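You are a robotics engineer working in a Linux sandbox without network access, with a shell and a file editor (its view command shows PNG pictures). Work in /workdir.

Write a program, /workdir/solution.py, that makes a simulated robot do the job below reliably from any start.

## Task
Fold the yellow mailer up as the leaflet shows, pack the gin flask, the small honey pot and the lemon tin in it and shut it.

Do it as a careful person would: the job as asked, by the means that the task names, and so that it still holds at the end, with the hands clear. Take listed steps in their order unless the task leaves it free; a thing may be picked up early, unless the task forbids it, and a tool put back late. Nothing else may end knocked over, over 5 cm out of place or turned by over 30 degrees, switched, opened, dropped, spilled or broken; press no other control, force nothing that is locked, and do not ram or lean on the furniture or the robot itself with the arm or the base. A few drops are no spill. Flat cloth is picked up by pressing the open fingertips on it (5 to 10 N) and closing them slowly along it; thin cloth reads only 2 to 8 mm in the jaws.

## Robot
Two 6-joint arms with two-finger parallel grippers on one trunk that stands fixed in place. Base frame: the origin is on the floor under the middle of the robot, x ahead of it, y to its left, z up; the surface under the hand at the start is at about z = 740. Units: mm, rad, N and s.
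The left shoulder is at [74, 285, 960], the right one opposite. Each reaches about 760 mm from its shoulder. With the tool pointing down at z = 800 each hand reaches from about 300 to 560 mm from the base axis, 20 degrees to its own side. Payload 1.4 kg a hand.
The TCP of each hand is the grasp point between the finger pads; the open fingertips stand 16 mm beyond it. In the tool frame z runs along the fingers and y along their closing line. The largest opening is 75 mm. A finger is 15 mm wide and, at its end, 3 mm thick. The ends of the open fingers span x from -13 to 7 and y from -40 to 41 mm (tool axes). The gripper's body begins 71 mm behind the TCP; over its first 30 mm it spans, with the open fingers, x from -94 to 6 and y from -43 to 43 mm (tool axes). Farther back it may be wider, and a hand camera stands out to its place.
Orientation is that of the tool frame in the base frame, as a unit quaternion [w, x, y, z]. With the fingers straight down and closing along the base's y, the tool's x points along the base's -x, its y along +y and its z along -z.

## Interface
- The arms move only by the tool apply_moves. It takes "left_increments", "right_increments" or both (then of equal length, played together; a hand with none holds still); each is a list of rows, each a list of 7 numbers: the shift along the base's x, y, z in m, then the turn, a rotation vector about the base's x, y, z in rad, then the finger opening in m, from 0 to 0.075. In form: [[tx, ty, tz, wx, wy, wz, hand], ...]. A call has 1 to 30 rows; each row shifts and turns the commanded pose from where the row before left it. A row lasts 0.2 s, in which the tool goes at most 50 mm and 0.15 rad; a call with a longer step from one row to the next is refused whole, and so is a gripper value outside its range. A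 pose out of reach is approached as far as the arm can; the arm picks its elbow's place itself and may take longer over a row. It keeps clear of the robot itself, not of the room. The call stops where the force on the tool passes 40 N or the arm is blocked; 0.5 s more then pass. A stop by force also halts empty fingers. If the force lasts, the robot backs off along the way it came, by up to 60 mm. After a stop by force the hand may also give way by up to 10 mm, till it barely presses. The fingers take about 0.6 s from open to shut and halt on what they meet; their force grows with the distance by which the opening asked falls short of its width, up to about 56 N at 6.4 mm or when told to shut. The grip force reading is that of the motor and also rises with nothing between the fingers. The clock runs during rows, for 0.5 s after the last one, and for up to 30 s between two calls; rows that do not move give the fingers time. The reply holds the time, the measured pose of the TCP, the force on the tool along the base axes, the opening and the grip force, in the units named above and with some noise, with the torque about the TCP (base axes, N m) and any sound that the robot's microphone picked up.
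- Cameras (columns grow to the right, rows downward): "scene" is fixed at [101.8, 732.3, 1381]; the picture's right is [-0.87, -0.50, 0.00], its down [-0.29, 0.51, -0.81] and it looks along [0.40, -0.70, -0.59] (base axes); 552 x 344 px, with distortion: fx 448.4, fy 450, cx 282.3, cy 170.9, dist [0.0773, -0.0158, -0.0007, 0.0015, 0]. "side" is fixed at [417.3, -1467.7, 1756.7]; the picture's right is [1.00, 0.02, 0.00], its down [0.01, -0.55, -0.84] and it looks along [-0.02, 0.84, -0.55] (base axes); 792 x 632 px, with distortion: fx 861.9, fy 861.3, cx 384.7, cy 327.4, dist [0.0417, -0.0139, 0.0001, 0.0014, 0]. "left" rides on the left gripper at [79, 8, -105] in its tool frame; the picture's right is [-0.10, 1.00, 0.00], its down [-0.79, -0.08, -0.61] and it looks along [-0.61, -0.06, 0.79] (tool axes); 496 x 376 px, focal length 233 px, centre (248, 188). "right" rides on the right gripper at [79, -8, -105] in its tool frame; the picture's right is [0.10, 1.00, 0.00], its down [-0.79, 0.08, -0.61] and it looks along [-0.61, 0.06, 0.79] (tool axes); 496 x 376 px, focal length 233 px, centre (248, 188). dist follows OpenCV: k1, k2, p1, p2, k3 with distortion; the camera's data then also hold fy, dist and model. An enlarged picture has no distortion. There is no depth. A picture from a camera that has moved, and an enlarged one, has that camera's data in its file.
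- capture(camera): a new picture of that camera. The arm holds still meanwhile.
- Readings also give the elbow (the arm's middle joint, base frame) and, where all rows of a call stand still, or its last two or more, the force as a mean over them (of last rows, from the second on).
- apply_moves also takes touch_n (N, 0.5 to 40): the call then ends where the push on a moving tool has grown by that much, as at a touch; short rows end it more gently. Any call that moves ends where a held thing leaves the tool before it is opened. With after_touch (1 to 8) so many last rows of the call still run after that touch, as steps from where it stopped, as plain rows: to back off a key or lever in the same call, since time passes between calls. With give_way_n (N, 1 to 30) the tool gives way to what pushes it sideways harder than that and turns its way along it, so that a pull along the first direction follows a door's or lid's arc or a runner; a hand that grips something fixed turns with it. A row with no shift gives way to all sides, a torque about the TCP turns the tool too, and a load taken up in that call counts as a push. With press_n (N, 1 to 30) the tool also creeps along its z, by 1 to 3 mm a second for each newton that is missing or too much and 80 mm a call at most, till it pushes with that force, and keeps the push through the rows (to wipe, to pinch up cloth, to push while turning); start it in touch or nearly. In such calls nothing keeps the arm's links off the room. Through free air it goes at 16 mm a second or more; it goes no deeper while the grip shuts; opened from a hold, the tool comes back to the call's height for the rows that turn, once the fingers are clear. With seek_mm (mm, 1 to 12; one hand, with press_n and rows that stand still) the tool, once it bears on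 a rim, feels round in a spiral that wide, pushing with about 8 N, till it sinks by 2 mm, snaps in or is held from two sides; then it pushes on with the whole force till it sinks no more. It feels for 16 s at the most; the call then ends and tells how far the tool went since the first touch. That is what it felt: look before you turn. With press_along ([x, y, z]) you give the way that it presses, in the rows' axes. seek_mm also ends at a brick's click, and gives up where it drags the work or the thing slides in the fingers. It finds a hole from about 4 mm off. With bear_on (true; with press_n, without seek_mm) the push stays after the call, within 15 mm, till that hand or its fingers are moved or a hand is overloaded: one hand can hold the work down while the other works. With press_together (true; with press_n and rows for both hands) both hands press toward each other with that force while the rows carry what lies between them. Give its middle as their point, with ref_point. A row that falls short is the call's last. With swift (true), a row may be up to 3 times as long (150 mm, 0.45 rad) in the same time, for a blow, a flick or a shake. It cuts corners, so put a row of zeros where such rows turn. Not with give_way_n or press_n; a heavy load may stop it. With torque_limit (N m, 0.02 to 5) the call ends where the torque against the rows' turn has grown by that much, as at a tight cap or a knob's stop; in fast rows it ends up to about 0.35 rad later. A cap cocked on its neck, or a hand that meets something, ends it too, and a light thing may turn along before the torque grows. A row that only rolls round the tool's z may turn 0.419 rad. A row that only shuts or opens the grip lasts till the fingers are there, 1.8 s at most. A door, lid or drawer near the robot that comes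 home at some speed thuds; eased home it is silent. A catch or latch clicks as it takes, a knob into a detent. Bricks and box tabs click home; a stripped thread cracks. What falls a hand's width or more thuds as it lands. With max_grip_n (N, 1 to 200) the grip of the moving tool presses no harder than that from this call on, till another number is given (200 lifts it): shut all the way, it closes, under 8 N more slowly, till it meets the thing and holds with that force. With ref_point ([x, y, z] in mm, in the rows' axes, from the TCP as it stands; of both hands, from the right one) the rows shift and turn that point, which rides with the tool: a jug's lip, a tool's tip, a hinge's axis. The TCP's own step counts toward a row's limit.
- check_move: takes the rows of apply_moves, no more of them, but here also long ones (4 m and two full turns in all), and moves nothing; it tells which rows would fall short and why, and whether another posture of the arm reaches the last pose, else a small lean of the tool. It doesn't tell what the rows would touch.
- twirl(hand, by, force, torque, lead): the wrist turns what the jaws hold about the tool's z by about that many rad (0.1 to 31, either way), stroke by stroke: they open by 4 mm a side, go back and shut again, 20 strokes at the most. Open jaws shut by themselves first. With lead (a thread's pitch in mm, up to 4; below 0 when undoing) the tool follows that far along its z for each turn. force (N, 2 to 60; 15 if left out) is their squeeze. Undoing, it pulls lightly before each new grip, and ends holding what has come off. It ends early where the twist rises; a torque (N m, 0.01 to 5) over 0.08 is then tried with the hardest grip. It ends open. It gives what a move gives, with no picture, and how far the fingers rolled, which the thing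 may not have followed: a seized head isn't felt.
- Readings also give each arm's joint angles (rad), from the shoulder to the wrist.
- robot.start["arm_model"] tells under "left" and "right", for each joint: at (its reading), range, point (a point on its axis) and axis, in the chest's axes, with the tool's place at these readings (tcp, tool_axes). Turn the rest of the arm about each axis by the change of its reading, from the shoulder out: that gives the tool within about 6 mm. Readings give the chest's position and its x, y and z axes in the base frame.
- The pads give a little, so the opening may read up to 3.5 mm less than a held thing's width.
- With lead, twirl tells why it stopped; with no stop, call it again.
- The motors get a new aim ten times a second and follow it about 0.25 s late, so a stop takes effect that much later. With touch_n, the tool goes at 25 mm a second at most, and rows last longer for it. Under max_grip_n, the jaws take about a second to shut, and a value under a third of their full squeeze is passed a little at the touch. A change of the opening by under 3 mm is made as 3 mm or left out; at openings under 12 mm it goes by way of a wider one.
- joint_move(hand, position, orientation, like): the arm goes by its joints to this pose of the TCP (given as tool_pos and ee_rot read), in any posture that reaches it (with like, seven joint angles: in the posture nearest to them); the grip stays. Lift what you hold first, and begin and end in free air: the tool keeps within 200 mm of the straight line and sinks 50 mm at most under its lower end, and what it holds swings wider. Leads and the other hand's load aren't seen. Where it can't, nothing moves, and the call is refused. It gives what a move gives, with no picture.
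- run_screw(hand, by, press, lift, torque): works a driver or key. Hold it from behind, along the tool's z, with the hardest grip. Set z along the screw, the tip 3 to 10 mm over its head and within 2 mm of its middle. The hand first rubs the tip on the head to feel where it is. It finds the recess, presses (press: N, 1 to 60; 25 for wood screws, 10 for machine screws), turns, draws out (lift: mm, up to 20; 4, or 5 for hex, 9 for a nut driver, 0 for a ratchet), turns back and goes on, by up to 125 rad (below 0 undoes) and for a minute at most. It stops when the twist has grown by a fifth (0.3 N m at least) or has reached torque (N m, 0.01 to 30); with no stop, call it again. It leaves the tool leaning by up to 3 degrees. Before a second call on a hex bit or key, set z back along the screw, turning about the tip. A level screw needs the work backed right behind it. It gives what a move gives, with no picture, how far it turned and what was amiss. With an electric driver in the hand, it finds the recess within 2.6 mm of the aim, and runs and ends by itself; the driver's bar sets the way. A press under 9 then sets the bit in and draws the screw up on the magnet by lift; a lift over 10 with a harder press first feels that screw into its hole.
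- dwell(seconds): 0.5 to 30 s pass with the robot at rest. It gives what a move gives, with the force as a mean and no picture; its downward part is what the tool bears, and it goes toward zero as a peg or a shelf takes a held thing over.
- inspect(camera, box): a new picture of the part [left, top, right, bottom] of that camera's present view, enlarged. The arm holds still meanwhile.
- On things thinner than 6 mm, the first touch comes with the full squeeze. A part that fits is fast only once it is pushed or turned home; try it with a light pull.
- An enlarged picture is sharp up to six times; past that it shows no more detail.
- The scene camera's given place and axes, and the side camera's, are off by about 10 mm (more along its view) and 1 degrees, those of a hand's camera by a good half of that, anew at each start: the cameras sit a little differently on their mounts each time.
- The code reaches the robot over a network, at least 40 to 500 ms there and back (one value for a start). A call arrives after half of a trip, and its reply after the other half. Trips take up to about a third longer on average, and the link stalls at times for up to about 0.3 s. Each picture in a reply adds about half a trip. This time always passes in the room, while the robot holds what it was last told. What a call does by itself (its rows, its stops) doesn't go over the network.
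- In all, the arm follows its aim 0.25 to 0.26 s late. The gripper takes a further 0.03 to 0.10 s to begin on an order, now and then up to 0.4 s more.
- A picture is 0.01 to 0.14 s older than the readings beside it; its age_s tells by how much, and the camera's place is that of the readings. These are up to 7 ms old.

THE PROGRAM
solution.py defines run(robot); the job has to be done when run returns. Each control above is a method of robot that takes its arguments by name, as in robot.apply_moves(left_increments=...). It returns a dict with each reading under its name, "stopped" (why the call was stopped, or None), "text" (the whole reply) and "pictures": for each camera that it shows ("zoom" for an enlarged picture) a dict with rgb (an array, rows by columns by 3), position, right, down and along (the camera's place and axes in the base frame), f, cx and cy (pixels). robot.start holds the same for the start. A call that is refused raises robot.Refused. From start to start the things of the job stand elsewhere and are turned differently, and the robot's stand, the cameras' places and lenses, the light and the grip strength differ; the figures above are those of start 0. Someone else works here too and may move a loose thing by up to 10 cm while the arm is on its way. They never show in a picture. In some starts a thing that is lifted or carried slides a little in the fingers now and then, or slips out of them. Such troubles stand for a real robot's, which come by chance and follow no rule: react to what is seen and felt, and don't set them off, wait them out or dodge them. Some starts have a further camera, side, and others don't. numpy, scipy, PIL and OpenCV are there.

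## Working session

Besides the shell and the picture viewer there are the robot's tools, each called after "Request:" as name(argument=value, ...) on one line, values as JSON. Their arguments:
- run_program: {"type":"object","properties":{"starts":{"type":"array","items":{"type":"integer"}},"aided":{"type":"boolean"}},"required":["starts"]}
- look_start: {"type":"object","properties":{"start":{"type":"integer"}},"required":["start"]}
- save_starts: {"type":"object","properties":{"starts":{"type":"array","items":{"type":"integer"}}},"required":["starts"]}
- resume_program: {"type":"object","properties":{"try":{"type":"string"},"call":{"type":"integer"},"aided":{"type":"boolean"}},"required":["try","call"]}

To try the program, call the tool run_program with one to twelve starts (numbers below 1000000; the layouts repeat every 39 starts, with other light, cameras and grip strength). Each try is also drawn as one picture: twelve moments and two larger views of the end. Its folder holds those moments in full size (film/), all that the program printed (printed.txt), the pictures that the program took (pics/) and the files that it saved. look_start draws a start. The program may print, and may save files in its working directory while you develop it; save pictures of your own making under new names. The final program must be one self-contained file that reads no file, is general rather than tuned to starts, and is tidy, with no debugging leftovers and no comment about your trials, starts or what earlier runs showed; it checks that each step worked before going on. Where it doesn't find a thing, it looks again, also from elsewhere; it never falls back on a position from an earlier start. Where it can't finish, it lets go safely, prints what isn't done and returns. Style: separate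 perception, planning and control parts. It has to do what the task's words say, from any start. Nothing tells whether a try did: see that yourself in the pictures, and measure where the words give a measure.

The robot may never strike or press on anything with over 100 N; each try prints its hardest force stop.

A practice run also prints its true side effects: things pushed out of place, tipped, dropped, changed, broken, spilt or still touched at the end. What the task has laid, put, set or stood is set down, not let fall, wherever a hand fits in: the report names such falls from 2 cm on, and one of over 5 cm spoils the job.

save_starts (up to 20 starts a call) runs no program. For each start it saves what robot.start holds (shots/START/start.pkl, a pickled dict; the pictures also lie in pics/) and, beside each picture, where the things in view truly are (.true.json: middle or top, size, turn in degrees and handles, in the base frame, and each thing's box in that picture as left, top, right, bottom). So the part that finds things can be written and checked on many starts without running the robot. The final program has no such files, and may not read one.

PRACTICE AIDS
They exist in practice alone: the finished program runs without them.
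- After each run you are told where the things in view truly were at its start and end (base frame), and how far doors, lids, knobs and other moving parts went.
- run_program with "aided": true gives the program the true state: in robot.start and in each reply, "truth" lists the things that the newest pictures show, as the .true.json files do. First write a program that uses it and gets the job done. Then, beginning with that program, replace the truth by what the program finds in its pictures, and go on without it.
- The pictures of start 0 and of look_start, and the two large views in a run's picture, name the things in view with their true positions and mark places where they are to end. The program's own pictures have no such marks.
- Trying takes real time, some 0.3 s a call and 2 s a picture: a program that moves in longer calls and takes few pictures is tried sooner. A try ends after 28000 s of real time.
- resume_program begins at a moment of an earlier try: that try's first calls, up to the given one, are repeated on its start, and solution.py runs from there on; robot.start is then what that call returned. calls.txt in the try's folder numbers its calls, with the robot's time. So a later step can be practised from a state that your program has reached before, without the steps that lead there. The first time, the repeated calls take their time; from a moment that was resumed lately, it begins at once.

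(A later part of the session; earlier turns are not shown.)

View /workdir/v/a.png

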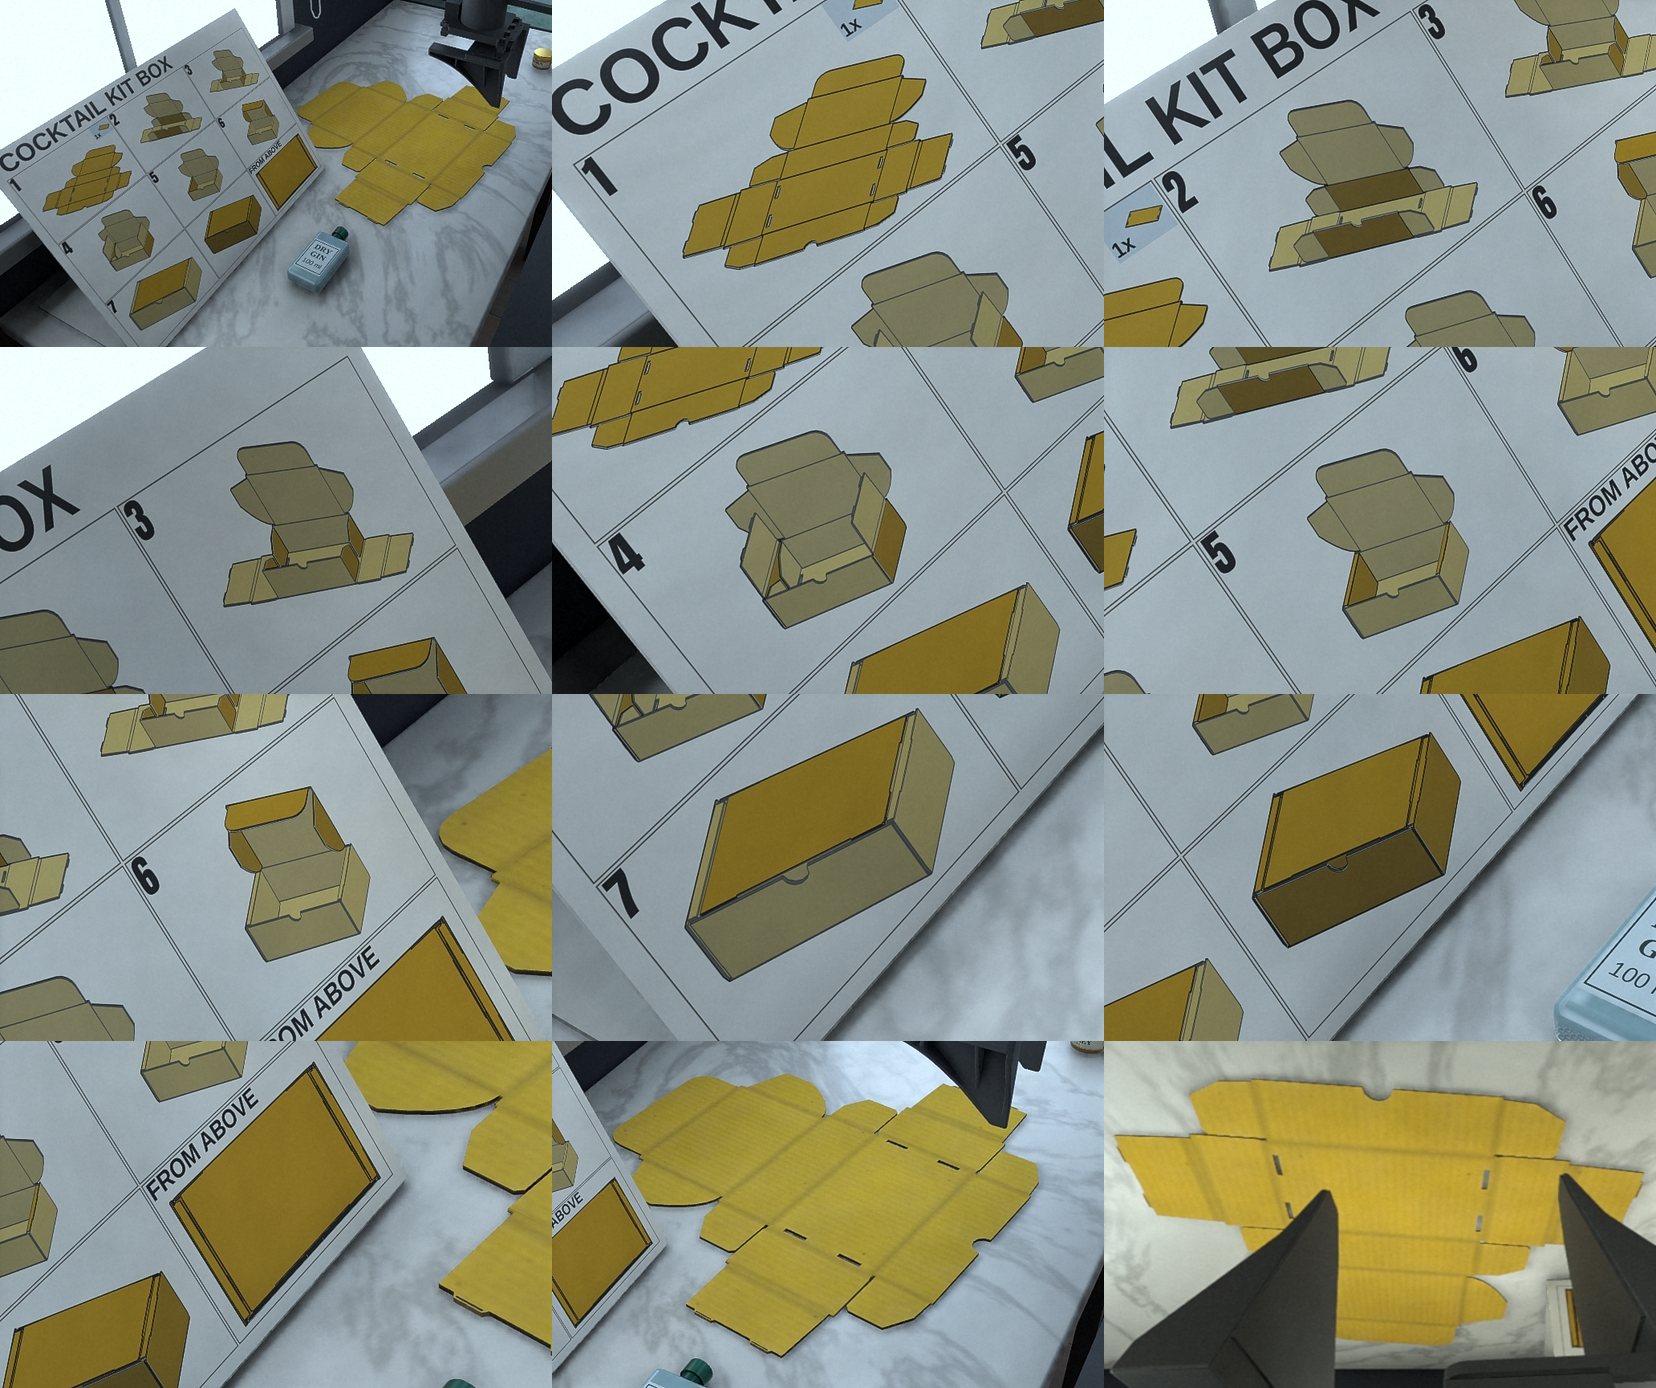

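```bash
cd /workdir; cat > /tmp/a.py <<'E'
import json,pickle,numpy as np,collections
acc=collections.defaultdict(list)
for s in range(39):
    st=pickle.load(open(f'shots/{s}/start.pkl','rb'))
    th={}
    for c in st['pictures']:
        for t in json.load(open(f'shots/{s}/pics/000_{c}.true.json'))['things']: th.setdefault(t['name'],t)
    m=th['yellow mailer']; c=np.array(m['centre'])
    a=np.array(th['yellow mailer right inner wall']['centre'])-np.array(th['yellow mailer left inner wall']['centre']) if 'yellow mailer right inner wall' in th and 'yellow mailer left inner wall' in th else None
    if a is None: continue
    yaw=np.arctan2(a[1],a[0])
    R=np.array([[np.cos(yaw),-np.sin(yaw),0],[np.sin(yaw),np.cos(yaw),0],[0,0,1]])
    for n,t in th.items():
        if 'mailer' in n:
            for k in ['centre','pivot','top']:
                if k in t: acc[n,k].append(R.T@(np.array(t[k])-c))
            if 'handles' in t: acc[n,'handle'].append(R.T@(np.array(t['handles'][0])-c))
            if 'axis' in t: acc[n,'axis'].append(R.T@(np.array(t['axis'])))
            if 'shut_open' in t: acc[n,'so'].append(t['shut_open'])
for k in sorted(acc): print(k,np.round(np.mean(acc[k],0),1),len(acc[k]))
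E
python3 /tmp/a.py; python3 -c "
import cv2
im=cv2.imread('runs/003_start0/film.png');print(im.shape);im=cv2.imread('runs/003_start0/film/00_0s.png');print(im.shape)"
```

```text
('yellow mailer', 'centre') [0. 0. 0.] 28
('yellow mailer back wall', 'axis') [ 1. -0.  0.] 16
('yellow mailer back wall', 'centre') [-0.1 83.1  0. ] 16
('yellow mailer back wall', 'pivot') [ 0.  53.9  0. ] 16
('yellow mailer back wall', 'so') [90.  0.] 16
('yellow mailer front wall', 'axis') [-1.  0.  0.] 25
('yellow mailer front wall', 'centre') [  0.1 -82.6   0. ] 25
('yellow mailer front wall', 'pivot') [ -0. -54.   0.] 25
('yellow mailer front wall', 'so') [90.  0.] 25
('yellow mailer inside', 'top') [-0.2  4.   2. ] 28
('yellow mailer left back ear', 'axis') [0. 1. 0.] 25
('yellow mailer left back ear', 'centre') [-113.7   81.7    0. ] 25
('yellow mailer left back ear', 'handle') [-131.9   77.8    0. ] 25
('yellow mailer left back ear', 'pivot') [-89.9  83.7   0. ] 25
('yellow mailer left back ear', 'so') [90.  0.] 25
('yellow mailer left front ear', 'axis') [0. 1. 0.] 26
('yellow mailer left front ear', 'centre') [-113.6  -81.5   -0. ] 26
('yellow mailer left front ear', 'handle') [-131.9  -77.7   -0. ] 26
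('yellow mailer left front ear', 'pivot') [-90.  -83.8  -0. ] 26
('yellow mailer left front ear', 'so') [90.  0.] 26
('yellow mailer left inner wall', 'axis') [0. 1. 0.] 28
('yellow mailer left inner wall', 'centre') [-1.865e+02  1.000e-01  0.000e+00] 28
('yellow mailer left inner wall', 'handle') [-2.074e+02  1.000e-01  0.000e+00] 28
('yellow mailer left inner wall', 'pivot') [-1.582e+02  1.000e-01  0.000e+00] 28
('yellow mailer left inner wall', 'so') [90.  0.] 28
('yellow mailer left lid wing', 'axis') [0. 1. 0.] 3
('yellow mailer left lid wing', 'centre') [-103.3  165.6    0. ] 3
('yellow mailer left lid wing', 'handle') [-123.1  176.3    0. ] 3
('yellow mailer left lid wing', 'pivot') [-82.3 163.1   0. ] 3
('yellow mailer left lid wing', 'so') [90.  0.] 3
('yellow mailer left outer wall', 'axis') [0. 1. 0.] 28
('yellow mailer left outer wall', 'centre') [-122.6    0.     0. ] 28
('yellow mailer left outer wall', 'pivot') [-93.3   0.1   0. ] 28
('yellow mailer left outer wall', 'so') [90.  0.] 28
('yellow mailer left wall top', 'axis') [0. 1. 0.] 28
('yellow mailer left wall top', 'centre') [-154.9    0.     0. ] 28
('yellow mailer left wall top', 'pivot') [-1.513e+02  1.000e-01  0.000e+00] 28
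('yellow mailer left wall top', 'so') [90.  0.] 28
('yellow mailer right back ear', 'axis') [-0. -1.  0.] 18
('yellow mailer right back ear', 'centre') [113.6  81.8   0. ] 18
('yellow mailer right back ear', 'handle') [131.9  78.    0. ] 18
('yellow mailer right back ear', 'pivot') [89.9 83.9  0. ] 18
('yellow mailer right back ear', 'so') [90.  0.] 18
('yellow mailer right front ear', 'axis') [-0. -1.  0.] 25
('yellow mailer right front ear', 'centre') [113.5 -81.5   0. ] 25
('yellow mailer right front ear', 'handle') [132.  -77.8   0. ] 25
('yellow mailer right front ear', 'pivot') [ 89.8 -83.7   0. ] 25
('yellow mailer right front ear', 'so') [90.  0.] 25
('yellow mailer right inner wall', 'axis') [-0. -1.  0.] 28
('yellow mailer right inner wall', 'centre') [1.865e+02 1.000e-01 0.000e+00] 28
('yellow mailer right inner wall', 'handle') [207.4  -0.    0. ] 28
('yellow mailer right inner wall', 'pivot') [1.581e+02 1.000e-01 0.000e+00] 28
('yellow mailer right inner wall', 'so') [90.  0.] 28
('yellow mailer right lid wing', 'axis') [-0. -1.  0.] 4
('yellow mailer right lid wing', 'centre') [103.  165.1   0. ] 4
('yellow mailer right lid wing', 'handle') [122.5 176.1  -0.2] 4
('yellow mailer right lid wing', 'pivot') [ 81.6 162.9   0. ] 4
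('yellow mailer right lid wing', 'so') [90.  0.] 4
('yellow mailer right outer wall', 'axis') [-0. -1.  0.] 26
('yellow mailer right outer wall', 'centre') [122.5   0.2   0. ] 26
('yellow mailer right outer wall', 'pivot') [93.3  0.1  0. ] 26
('yellow mailer right outer wall', 'so') [90.  0.] 26
('yellow mailer right wall top', 'axis') [-0. -1.  0.] 28
('yellow mailer right wall top', 'centre') [1.548e+02 1.000e-01 0.000e+00] 28
('yellow mailer right wall top', 'pivot') [1.512e+02 1.000e-01 0.000e+00] 28
('yellow mailer right wall top', 'so') [90.  0.] 28
(1000, 1280, 3)
(400, 640, 3)
```

View /workdir/runs/003_start0/film.png

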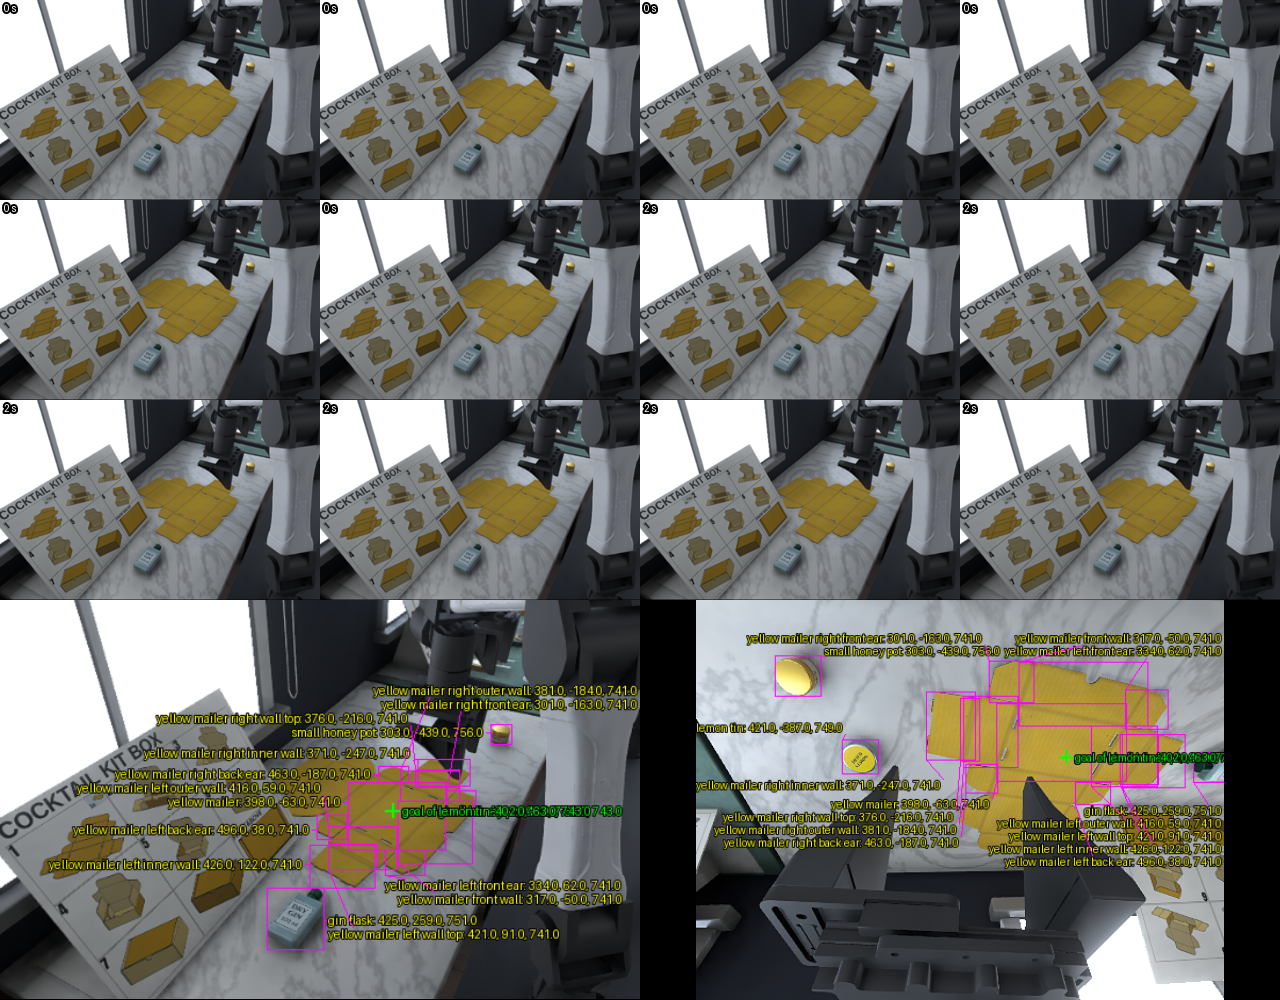

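```bash
cd /workdir; cat > /tmp/a.py <<'E'
import json,pickle,numpy as np,collections,cv2
for s in [7,19,23,32,33,36]:
    st=pickle.load(open(f'shots/{s}/start.pkl','rb'))
    th={}
    for c in st['pictures']:
        for t in json.load(open(f'shots/{s}/pics/000_{c}.true.json'))['things']: th.setdefault(t['name'],t)
    m=th['yellow mailer']; c=np.array(m['centre'])
    yaw=np.radians(m['yaw'])
    R=np.array([[np.cos(yaw),-np.sin(yaw),0],[np.sin(yaw),np.cos(yaw),0],[0,0,1]])
    for n in ['yellow mailer lid','yellow mailer tuck flap']:
        t=th[n]
        print(s,n,[(k,np.round(R.T@(np.array(t[k]).ravel()-c),1)) for k in ['centre','pivot','handles'] if k in t],t['shut_open'])
# top-down rectified mosaics from the side and scene camera
def proj(p,P):
    d=P-p['position']; x=d@p['right']/(d@p['along']); y=d@p['down']/(d@p['along'])
    if 'dist' in p:
        k1,k2,p1,p2,k3=p['dist']; r2=x*x+y*y; f=1+k1*r2+k2*r2*r2
        x,y=x*f+2*p1*x*y+p2*(r2+2*x*x),y*f+p1*(r2+2*y*y)+2*p2*x*y
    return x*p['f']+p['cx'],y*p.get('fy',p['f'])+p['cy']
ims=[]
for s in range(39):
    st=pickle.load(open(f'shots/{s}/start.pkl','rb'))
    X,Y=np.meshgrid(np.arange(900,0,-4.),np.arange(650,-650,-4.),indexing='ij')
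    P=np.stack([X,Y,0*X+741],-1)
    p=st['pictures']['side']
    u,v=proj(p,P)
    im=cv2.remap(p['rgb'][:,:,::-1].copy(),u.astype('f4'),v.astype('f4'),cv2.INTER_LINEAR)
    cv2.putText(im,str(s),(5,20),0,0.7,(0,0,255),2)
    ims.append(im)
ims+=[0*ims[0]]*3
cv2.imwrite('v/a.png',np.vstack([np.hstack(ims[i:i+6]) for i in range(0,42,6)]))
E
python3 /tmp/a.py
```

```text
7 yellow mailer lid [('centre', array([  0.3, 164.8,   0. ])), ('pivot', array([ -0. , 112.1,   0. ]))] [90.0, 0.0]
7 yellow mailer tuck flap [('centre', array([  1. , 242.7,   0. ])), ('pivot', array([  0.7, 217.5,   0. ])), ('handles', array([  0.4, 260.2,   0. ]))] [90.0, 0.0]
19 yellow mailer lid [('centre', array([ -1.1, 164.8,   0. ])), ('pivot', array([ -0.9, 111.8,   0. ]))] [90.0, 0.0]
19 yellow mailer tuck flap [('centre', array([ -1.7, 242.3,   0. ])), ('pivot', array([ -1.5, 216.4,   0. ])), ('handles', array([ -1.1, 260. ,   0. ]))] [90.0, 0.0]
23 yellow mailer lid [('centre', array([ -1.1, 164.8,   0. ])), ('pivot', array([ -0.4, 112.1,   0. ]))] [90.0, 0.0]
23 yellow mailer tuck flap [('centre', array([ -1.3, 242.5,   0. ])), ('pivot', array([ -0.9, 216.2,   0. ])), ('handles', array([ -0.9, 259.6,   0. ]))] [90.0, 0.0]
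32 yellow mailer lid [('centre', array([ -1.4, 164.1,   0. ])), ('pivot', array([ -0.9, 111.8,   0. ]))] [90.0, 0.0]
32 yellow mailer tuck flap [('centre', array([ -1.4, 241.9,   0. ])), ('pivot', array([ -1.2, 217.1,   0. ])), ('handles', array([ -1.8, 259.6,   0. ]))] [90.0, 0.0]
33 yellow mailer lid [('centre', array([1.00e-01, 1.64e+02, 0.00e+00])), ('pivot', array([  0.2, 111. ,   0. ]))] [90.0, 0.0]
33 yellow mailer tuck flap [('centre', array([  1.3, 241.4,   0. ])), ('pivot', array([  0.6, 216.1,   0. ])), ('handles', array([  1. , 258.9,   0. ]))] [90.0, 0.0]
36 yellow mailer lid [('centre', array([ -1.1, 164.8,   0. ])), ('pivot', array([ -0.8, 112.4,   0. ]))] [90.0, 0.0]
36 yellow mailer tuck flap [('centre', array([ -1.7, 242.3,   0. ])), ('pivot', array([ -1.1, 216.3,   0. ])), ('handles', array([ -1.8, 259.7,   0. ]))] [90.0, 0.0]
```

View /workdir/v/a.png

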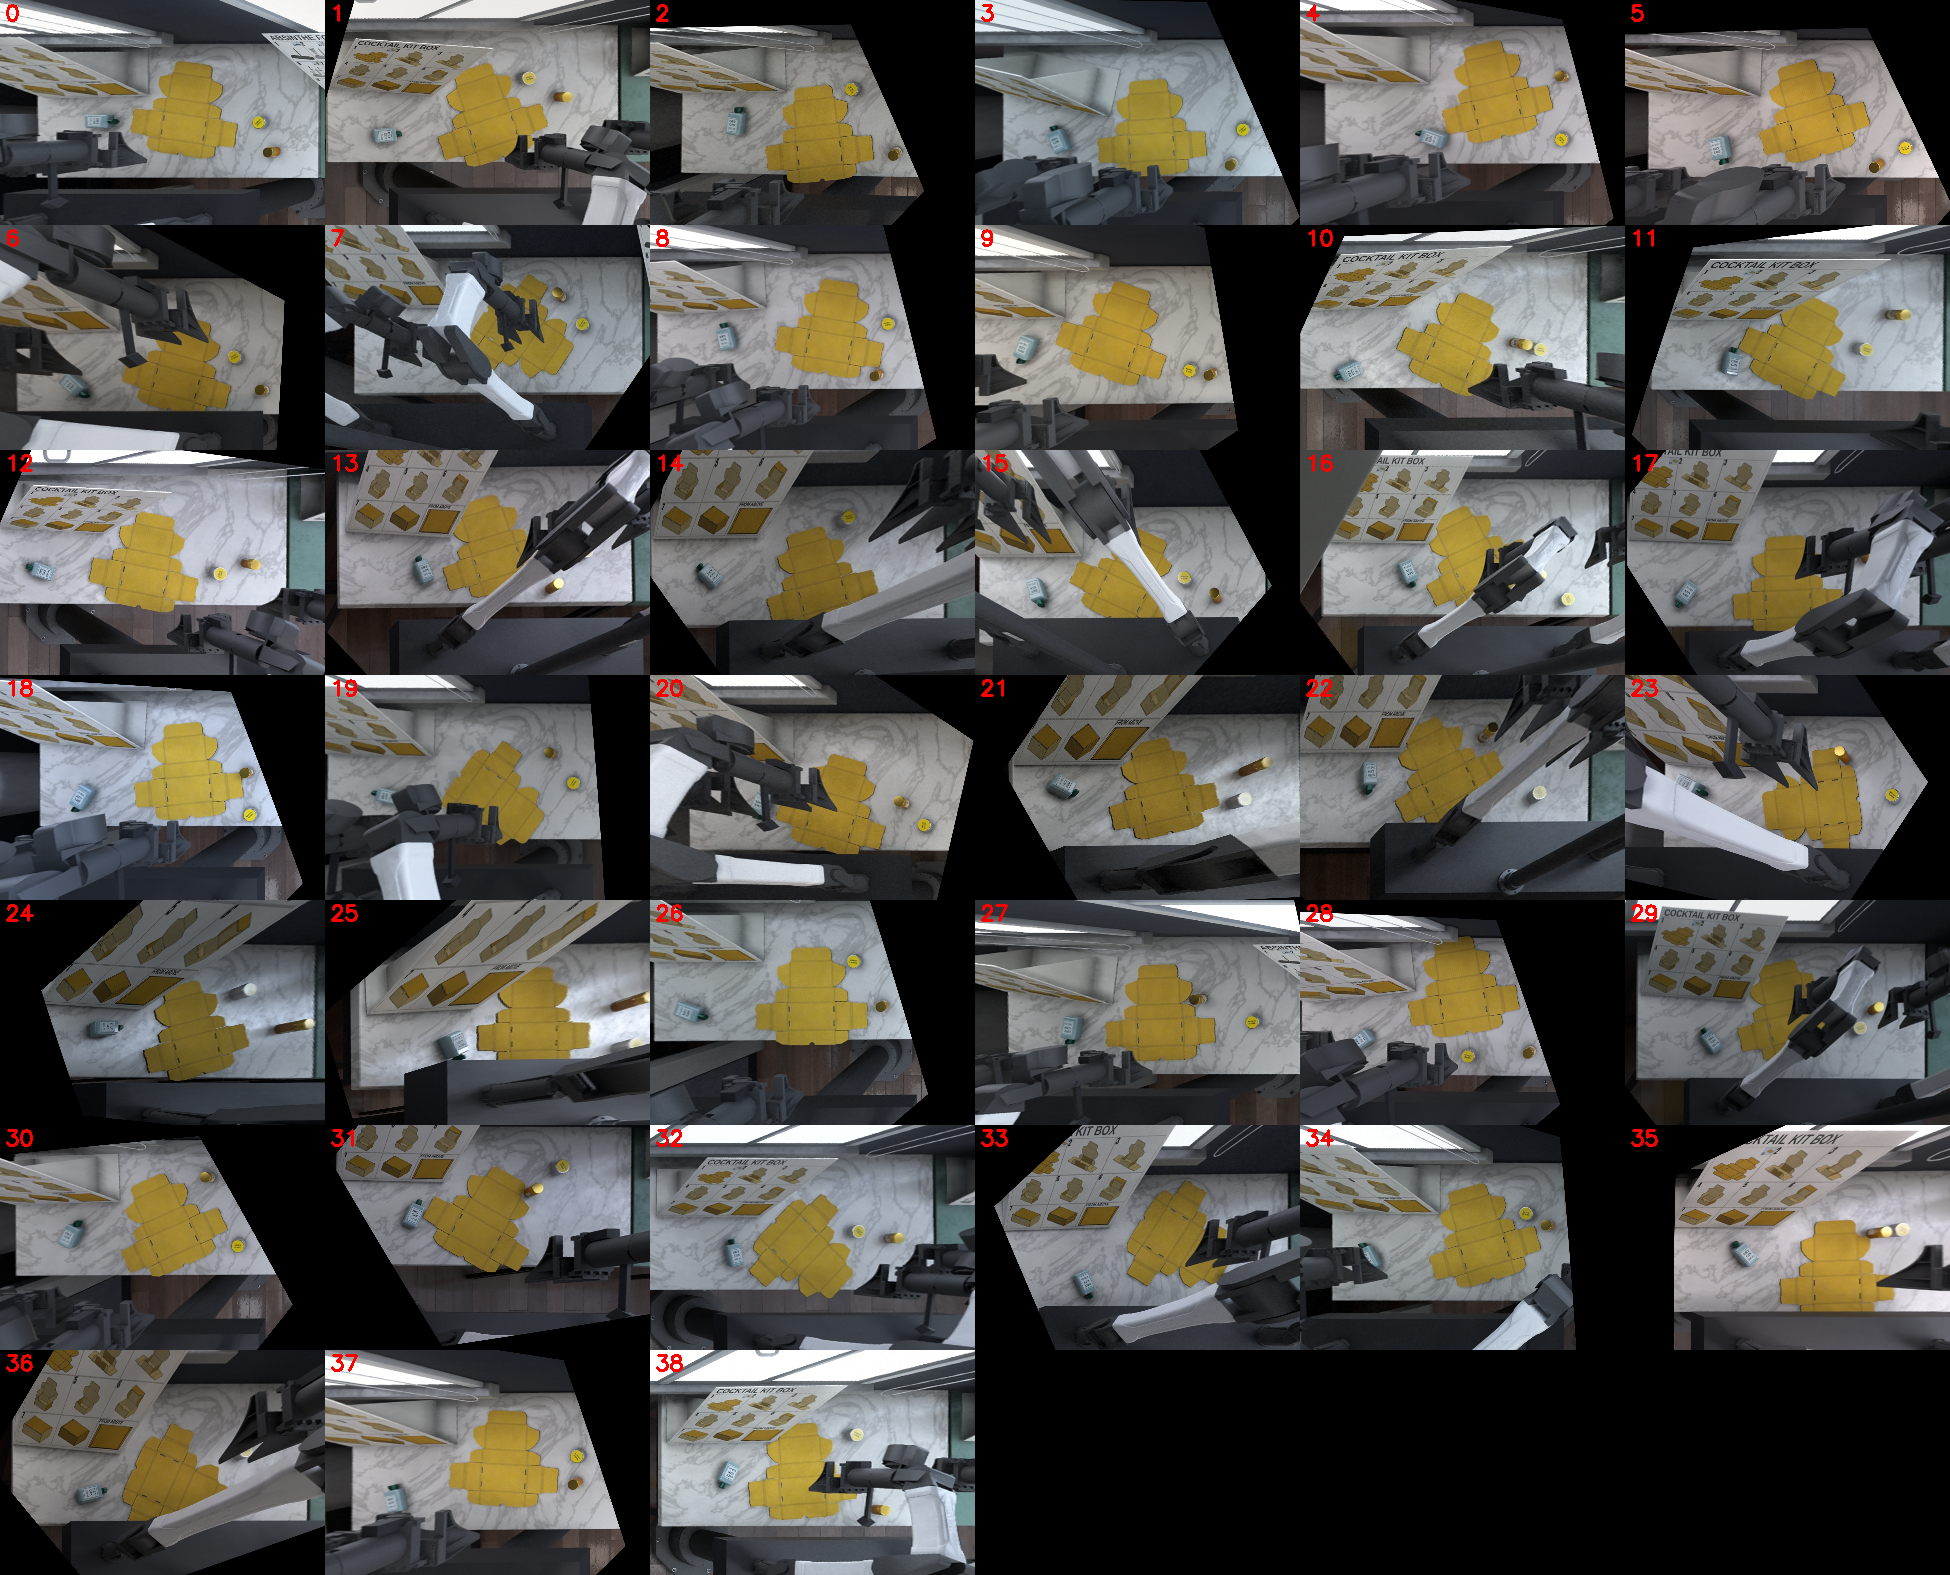

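```bash
cd /workdir; cat > solution.py <<'E'
import numpy as np, cv2, time, os, sys
def show(r,h='right'):
    print(r['clock'],r[h+'_tool_pos'],r[h+'_ee_rot'],r[h+'_contact_force'],r[h+'_wrist_torque'],r[h+'_width'],r['stopped'],list(r.get('pictures',{})))
def run(robot):
    print(os.getcwd(), os.path.exists('/workdir/shots'), os.cpu_count())
    t=time.time()
    r=robot.apply_moves(right_increments=[[0.01,-0.01,-0.02,0,0,0,0.0]]*5)
    print(list(r)); print(r['text']); show(r); print(time.time()-t)
    for i in range(2):
        r=robot.apply_moves(right_increments=[[0,0,0,0,0,0,0.0]]*3); show(r)
    r=robot.apply_moves(right_increments=[[0,0,-0.02,0,0,0,0.0]]*5); show(r)
    for i in range(4):
        r=robot.apply_moves(right_increments=[[0.001,0,0,0,0,0,0.0]]*1); show(r)
    r=robot.apply_moves(right_increments=[[0,0,-0.004,0,0,0,0.0]]*20,touch_n=4); show(r); print(r['text'])
    r=robot.apply_moves(right_increments=[[0,0,0,0,0,0,0.0]]*3); show(r)
    for i in range(5):
        r=robot.apply_moves(right_increments=[[0,0,-0.002,0,0,0,0.0]]*1); show(r)
    for i in range(8):
        r=robot.apply_moves(right_increments=[[0,0,0.002,0,0,0,0.0]]*1); show(r)
    print(time.time()-t)
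    r=robot.inspect(camera='side',box=[280,330,460,520])
    r=robot.capture(camera='left')
    r=robot.capture(camera='right')
    print(time.time()-t)
    r=robot.check_move(right_increments=[[0.6,0,0,0,0,0,0.0]]); print(r)
E
```

```text
(no output)
```

Request:
run_program(starts=[0], aided=true)

```text
start 0: the program ran to its end; ended at 23 s after 27 calls; force stops 0; side effects: none; picture: runs/004_start0/film.png
truly, at the start (base frame, mm): yellow mailer middle [398.0, -63.0, 741.0], turned -98.0 degrees; gin flask middle [425.0, 259.0, 751.0], turned 180.0 degrees; yellow mailer inside top [402.0, -63.0, 743.0], turned -98.0 degrees; small honey pot middle [303.0, -439.0, 756.0], turned 156.0 degrees; lemon tin middle [421.0, -387.0, 749.0], turned 136.0 degrees; yellow mailer left front ear middle [334.0, 62.0, 741.0], turned to -0.0 degrees (shut 90.0, open 0.0); yellow mailer front wall middle [317.0, -50.0, 741.0], turned to 0.0 degrees (shut 90.0, open 0.0); yellow mailer left outer wall middle [416.0, 59.0, 741.0], turned to -0.0 degrees (shut 90.0, open 0.0); yellow mailer left wall top middle [421.0, 91.0, 741.0], turned to 0.0 degrees (shut 90.0, open 0.0); yellow mailer right inner wall middle [371.0, -247.0, 741.0], turned to 0.0 degrees (shut 90.0, open 0.0); yellow mailer right wall top middle [376.0, -216.0, 741.0], turned to 0.0 degrees (shut 90.0, open 0.0); yellow mailer right front ear middle [301.0, -163.0, 741.0], turned to -0.0 degrees (shut 90.0, open 0.0); yellow mailer right outer wall middle [381.0, -184.0, 741.0], turned to -0.0 degrees (shut 90.0, open 0.0); yellow mailer left inner wall middle [426.0, 122.0, 741.0], turned to 0.0 degrees (shut 90.0, open 0.0); yellow mailer left back ear middle [496.0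, 38.0, 741.0], turned to 0.0 degrees (shut 90.0, open 0.0); yellow mailer right back ear middle [463.0, -187.0, 741.0], turned to 0.0 degrees (shut 90.0, open 0.0)
truly, at the end (base frame, mm): yellow mailer middle [398.0, -63.0, 741.0], turned -98.0 degrees; gin flask middle [425.0, 259.0, 751.0], turned 180.0 degrees; yellow mailer inside top [402.0, -63.0, 743.0], turned -98.0 degrees; small honey pot middle [303.0, -439.0, 756.0], turned 156.0 degrees; lemon tin middle [421.0, -387.0, 749.0], turned 136.0 degrees; yellow mailer right inner wall middle [371.0, -247.0, 741.0], turned to 0.0 degrees (shut 90.0, open 0.0); yellow mailer right wall top middle [376.0, -216.0, 741.0], turned to 0.0 degrees (shut 90.0, open 0.0); yellow mailer right outer wall middle [381.0, -184.0, 741.0], turned to -0.0 degrees (shut 90.0, open 0.0); yellow mailer right front ear middle [301.0, -163.0, 741.0], turned to -0.0 degrees (shut 90.0, open 0.0); yellow mailer right back ear middle [463.0, -187.0, 741.0], turned to 0.0 degrees (shut 90.0, open 0.0); yellow mailer left front ear middle [334.0, 62.0, 741.0], turned to -0.0 degrees (shut 90.0, open 0.0); yellow mailer front wall middle [317.0, -50.0, 741.0], turned to 0.0 degrees (shut 90.0, open 0.0); yellow mailer right lid wing middle [547.0, -189.0, 741.0], turned to 0.0 degrees (shut 90.0, open 0.0); yellow mailer left outer wall middle [416.0, 59.0, 741.0], turned to -0.0 degrees (shut 90.0, open 0.0); yellow mailer back wall middle [481.0, -75.0, 741.0], turned to -0.0 degrees (shut 90.0, open 0.0); yellow mailer left wall top middle [421.0, 91.0, 741.0], turned to 0.0 degrees (shut 90.0, open 0.0)
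truly, parts that move: yellow mailer left front ear turns from 90 (shut) to 0 (open) degrees: -0 at the start, -0 to -0 on the way, -0 at the end; yellow mailer front wall turns from 90 (shut) to 0 (open) degrees: 0 at the start, 0 to 0 on the way, 0 at the end; yellow mailer left outer wall turns from 90 (shut) to 0 (open) degrees: -0 at the start, -0 to -0 on the way, -0 at the end; yellow mailer left wall top turns from 90 (shut) to 0 (open) degrees: 0 at the start, 0 to 0 on the way, 0 at the end; yellow mailer right inner wall turns from 90 (shut) to 0 (open) degrees: 0 at the start, 0 to 0 on the way, 0 at the end; yellow mailer right wall top turns from 90 (shut) to 0 (open) degrees: 0 at the start, 0 to 0 on the way, 0 at the end; yellow mailer right front ear turns from 90 (shut) to 0 (open) degrees: -0 at the start, -0 to -0 on the way, -0 at the end; yellow mailer right outer wall turns from 90 (shut) to 0 (open) degrees: -0 at the start, -0 to -0 on the way, -0 at the end
': 156.0, 'tilt': 0, 'foot_top_z': [740.0, 773.0]}, {'name': 'lemon tin', 'centre': [421.0, -387.0, 749.0], 'size': [52.0, 52.0, 19.0], 'yaw': 136.0, 'tilt': 0, 'foot_top_z': [740.0, 759.0]}, {'name': 'yellow mailer right inner wall', 'centre': [371.0, -247.0, 741.0], 'handles': [[368.0, -268.0, 741.0]], 'moves': 'turns', 'axis': [-0.99, 0.15, 0.0], 'pivot': [376.0, -219.0, 741.0], 'now': 0.0, 'shut_open': [90.0, 0.0]}, {'name': 'yellow mailer right wall top', 'centre': [376.0, -216.0, 741.0], 'moves': 'turns', 'axis': [-0.99, 0.15, 0.0], 'pivot': [376.0, -212.0, 741.0], 'now': 0.0, 'shut_open': [90.0, 0.0]}, {'name': 'yellow mailer right outer wall', 'centre': [381.0, -184.0, 741.0], 'moves': 'turns', 'axis': [-0.99, 0.15, 0.0], 'pivot': [385.0, -155.0, 741.0], 'now': -0.0, 'shut_open': [90.0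, 0.0]}, {'name': 'yellow mailer right front ear', 'centre': [301.0, -163.0, 741.0], 'handles': [[302.0, -182.0, 741.0]], 'moves': 'turns', 'axis': [-0.99, 0.15, 0.0], 'pivot': [303.0, -139.0, 741.0], 'now': -0.0, 'shut_open': [90.0, 0.0]}, {'name': 'yellow mailer right back ear', 'centre': [463.0, -187.0, 741.0], 'handles': [[456.0, -204.0, 741.0]], 'moves': 'turns', 'axis': [-0.99, 0.15, 0.0], 'pivot': [468.0, -164.0, 741.0], 'now': 0.0, 'shut_open': [90.0, 0.0]}, {'name': 'yellow mailer left front ear', 'centre': [334.0, 62.0, 741.0], 'handles': [[341.0, 79.0, 741.0]], 'moves': 'turns', 'axis': [0.99, -0.15, 0.0], 'pivot': [329.0, 39.0, 741.0], 'now': -0.0, 'shut_open': [90.0, 0.0]}, {'name': 'yellow mailer front wall', 'centre': [317.0, -50.0, 741.0], 'moves': 'turns', 'axis': [0.15, 0.99, 0.0], 'pivot': [345.0, -55.0, 741.0], 'now': 0.0, 'shut_open': [90.0, 0.0]}, {'name': 'yellow mailer right lid wing', 'centre': [547.0, -189.0, 741.0], 'handles': [[555.0, -210.0, 741.0]], 'moves': 'turns', 'axis': [-0.99, 0.15, 0.0], 'pivot': [548.0, -167.0, 741.0], 'now': 0.0, 'shut_open': [90.0, 0.0]}, {'name': 'yellow mailer left outer wall', 'centre': [416.0, 59.0, 741.0], 'moves': 'turns', 'axis': [0.99, -0.15, 0.0], 'pivot': [412.0, 30.0, 741.0], 'now': -0.0, 'shut_open': [90.0, 0.0]}, {'name': 'yellow mailer back wall', 'centre': [481.0, -75.0, 741.0], 'moves': 'turns', 'axis': [-0.15, -0.99, 0.0], 'pivot': [452.0, -70.0, 741.0], 'now': -0.0, 'shut_open': [90.0, 0.0]}, {'name': 'yellow mailer left wall top', 'centre': [421.0, 91.0, 741.0], 'moves': 'turns', 'axis': [0.99, -0.15, 0.0], 'pivot': [420.0, 87.0, 741.0], 'now': 0.0, 'shut_open': [90.0, 0.0]}], 'pictures': {}}
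```

```bash
cd /workdir; cut -c1-330 runs/004_start0/printed.txt | head -80; ls runs/004_start0 runs/004_start0/pics
```

```text
/workdir/runs/004_start0 True 2
['stopped', 'text', 'clock', 'left_tool_pos', 'left_ee_rot', 'left_contact_force', 'left_wrist_torque', 'left_width', 'left_gripper_force', 'left_joint angles', 'left_elbow', 'right_tool_pos', 'right_ee_rot', 'right_contact_force', 'right_wrist_torque', 'right_width', 'right_gripper_force', 'right_joint angles', 'right_elbow', "
clock: 1.6
left_tool_pos: [272.6, 27.6, 953.7]
left_ee_rot: [0.005, 0.003, 1.0, 0.0]
left_contact_force: [-0.9, 0.3, -0.4]
left_wrist_torque: [0.0, 0.01, -0.01]
left_width: 75.0
left_gripper_force: 0.0
left_joint angles: [0.819, 0.393, 0.0, 1.457, 1.286, 1.578, 0.815]
left_elbow: [142.1, 212.0, 1204.0]
right_tool_pos: [355.6, -300.0, 910.6]
right_ee_rot: [0.008, -0.001, 1.0, 0.003]
right_contact_force: [1.0, 0.2, 2.5]
right_wrist_torque: [-0.06, 0.09, -0.07]
right_width: 0.0
right_gripper_force: 42.3
right_joint angles: [-0.002, 0.274, 0.0, 1.787, 1.063, 1.566, -0.003]
right_elbow: [151.1, -300.0, 1214.0]
right joints allow a turn about the tool's z of: [2.094, -2.094]
chest position: [0.1, 0.1, 959.9]
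chest axes: [[1.0, 0.0, 0.0], [0.0, 1.0, 0.0], [0.0, 0.0, 1.0]]
1.6 [355.6, -300.0, 910.6] [0.008, -0.001, 1.0, 0.003] [1.0, 0.2, 2.5] [-0.06, 0.09, -0.07] 0.0 None []
0.6042399406433105
2.8 [355.5, -300.5, 909.7] [0.007, 0.0, 1.0, 0.002] [-0.6, 0.9, 1.5] [-0.01, 0.05, -0.06] 0.0 None []
4.0 [355.5, -300.5, 909.6] [0.007, 0.0, 1.0, 0.002] [0.0, 0.5, 1.0] [-0.01, 0.03, -0.02] 0.0 None []
5.6 [357.3, -300.1, 809.4] [0.008, -0.001, 1.0, 0.002] [-0.6, 1.1, 2.8] [0.01, 0.06, 0.01] 0.0 None []
6.5 [357.7, -300.2, 808.9] [0.009, -0.001, 1.0, 0.002] [0.7, -0.9, 2.5] [0.0, 0.05, -0.03] 0.0 None []
7.3 [356.8, -300.5, 807.9] [0.007, -0.001, 1.0, 0.002] [-1.4, 0.4, 0.6] [-0.04, 0.02, -0.02] 0.0 None []
8.1 [356.2, -300.0, 806.3] [0.003, -0.001, 1.0, 0.002] [-3.6, 0.8, 1.1] [-0.03, 0.0, -0.03] 0.0 None []
8.9 [357.5, -300.3, 806.3] [0.004, 0.0, 1.0, 0.002] [-2.5, 0.4, 0.5] [-0.05, -0.01, -0.02] 0.0 None []
10.1 [356.1, -300.3, 801.3] [-0.001, 0.0, 1.0, 0.002] [-3.0, 0.1, -0.5] [-0.04, -0.02, -0.02] 0.0 stopped in row 3 (right hand): the force on the tool changed by as much as was asked; the commanded pose now lies on the row's line, as far along as the tool got []
clock: 10.1
left_tool_pos: [272.5, 27.6, 953.6]
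left_ee_rot: [0.005, 0.003, 1.0, 0.0]
left_contact_force: [-0.5, 0.2, -0.3]
left_wrist_torque: [0.01, -0.01, 0.01]
left_width: 75.0
left_gripper_force: 0.1
left_joint angles: [0.82, 0.393, 0.0, 1.457, 1.286, 1.578, 0.815]
left_elbow: [142.1, 212.0, 1204.0]
right_tool_pos: [356.1, -300.3, 801.3]
right_ee_rot: [-0.001, 0.0, 1.0, 0.002]
right_contact_force: [-3.0, 0.1, -0.5]
right_wrist_torque: [-0.04, -0.02, -0.02]
right_width: 0.0
right_gripper_force: 42.8
right_joint angles: [-0.003, 0.473, 0.0, 1.991, 0.679, 1.567, -0.003]
right_elbow: [199.9, -300.1, 1195.0]
right joints allow a turn about the tool's z of: [2.094, -2.094]
chest position: [0.1, 0.1, 959.9]
chest axes: [[1.0, 0.0, 0.0], [0.0, 1.0, 0.0], [0.0, 0.0, 1.0]]
stopped in row 3 (right hand): the force on the tool changed by as much as was asked; the commanded pose now lies on the row's line, as far along as the tool got
11.3 [356.3, -300.0, 801.4] [0.0, -0.001, 1.0, 0.002] [0.1, -0.1, -0.7] [0.0, 0.0, 0.01] 0.0 None []
12.1 [356.5, -300.2, 801.2] [0.0, -0.001, 1.0, 0.002] [-0.8, 1.3, -0.2] [-0.04, 0.01, -0.04] 0.0 None []
12.9 [357.3, -300.4, 801.3] [0.001, -0.001, 1.0, 0.002] [-2.1, 1.4, 0.3] [-0.04, 0.04, -0.03] 0.0 None []
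13.7 [358.6, -300.6, 800.3] [0.003, 0.0, 1.0, 0.002] [-1.8, 0.4, 1.3] [-0.02, 0.04, 0.0] 0.0 None []
14.5 [359.3, -300.5, 798.4] [0.004, 0.0, 1.0, 0.002] [-0.5, 1.3, 0.6] [-0.04, 0.05, 0.0] 0.0 None []
15.3 [361.1, -300.2, 797.1] [0.007, -0.001, 1.0, 0.002] [0.5, -0.2, 2.2] [-0.02, 0.05, 0.0] 0.0 None []
16.1 [360.7, -300.2, 797.2] [0.007, -0.001, 1.0, 0.002] [1.3, 0.6, -0.1] [-0.01, -0.03, 0.0] 0.0 None []
17.0 [359.4, -300.0, 797.5] [0.005, -0.001, 1.0, 0.002] [1.4, 0.2, -1.5] [-0.04, -0.01, -0.01] 0.0 None []
17.8 [358.2, -300.5, 797.8] [0.002, 0.0, 1.0, 0.002] [-0.7, 0.9, -0.2] [0.01, -0.03, -0.02] 0.0 None []
18.6 [357.3, -300.3, 798.0] [0.0, -0.001, 1.0, 0.002] [0.0, -0.2, -1.1] [-0.03, -0.05, -0.01] 0.0 None []
19.4 [355.0, -300.3, 798.9] [-0.005, -0.001, 1.0, 0.002] [1.9, -0.4, -2.9] [-0.03, -0.04, 0.0] 0.0 None []
20.2 [354.5, -300.5, 800.4] [-0.006, 0.0, 1.0, 0.003] [0.2, 0.2, -3.1] [-0.05, -0.06, -0.01] 0.0 None []
21.0 [354.1, -300.6, 802.5] [-0.005, 0.0, 1.0, 0.003] [0.2, 0.3, -4.2] [-0.05, -0.05, -0.05] 0.0 None []
21.9 [354.2, -300.1, 804.2] [-0.006, -0.001, 1.0, 0.003] [-0.8, 0.4, -1.5] [-0.04, -0.07, -0.04] 0.0 None []
7.51078462600708
9.460573673248291
{'stopped': None, 'text': "right hand would fall short: row 1 (row 1: the arm can't take that pose from this posture; short by 413.0 mm and 0.0 rad; no clear posture reaches the last pose from here)", 'right hand would fall short': "row 1 (row 1: the arm can't take that pose from this posture; short by 413.0 mm and 0.0 rad; no c
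runs/004_start0:
calls.txt
film
film.png
pics
printed.txt
solution.py

runs/004_start0/pics:
000_left.json
000_left.png
000_right.json
000_right.png
000_scene.json
000_scene.png
000_side.json
000_side.png
027_zoom.json
027_zoom.png
028_left.json
028_left.png
030_right.json
030_right.png
```

```bash
cd /workdir; python3 -c "
import cv2,numpy as np
d='runs/004_start0/pics/'
a=cv2.imread(d+'027_zoom.png');b=cv2.imread(d+'028_left.png');c=cv2.imread(d+'030_right.png')
print(a.shape)
r=np.vstack([b,c]); a=cv2.resize(a,None,fx=752/a.shape[0],fy=752/a.shape[0])
cv2.imwrite('v/a.png',np.hstack([a,r]))"; cat runs/004_start0/pics/030_right.json; cat runs/004_start0/pics/027_zoom.json
```

```text
(632, 792, 3)
{"position": [276.6, -308.6, 909.3], "right": [-0.0992, 0.995, 0.0067], "down": [0.7947, 0.0751, 0.6023], "along": [0.5989, 0.065, -0.7982], "f": 233.0, "cx": 248.0, "cy": 188.0, "age_s": 0.079}{"position": [417.3, -1467.7, 1756.7], "right": [0.9997, 0.0247, 0.0], "down": [0.0135, -0.5466, -0.8373], "along": [-0.0207, 0.8371, -0.5467], "f": 2872.4, "cx": 445.1, "cy": -8.9, "age_s": 0.077}
```

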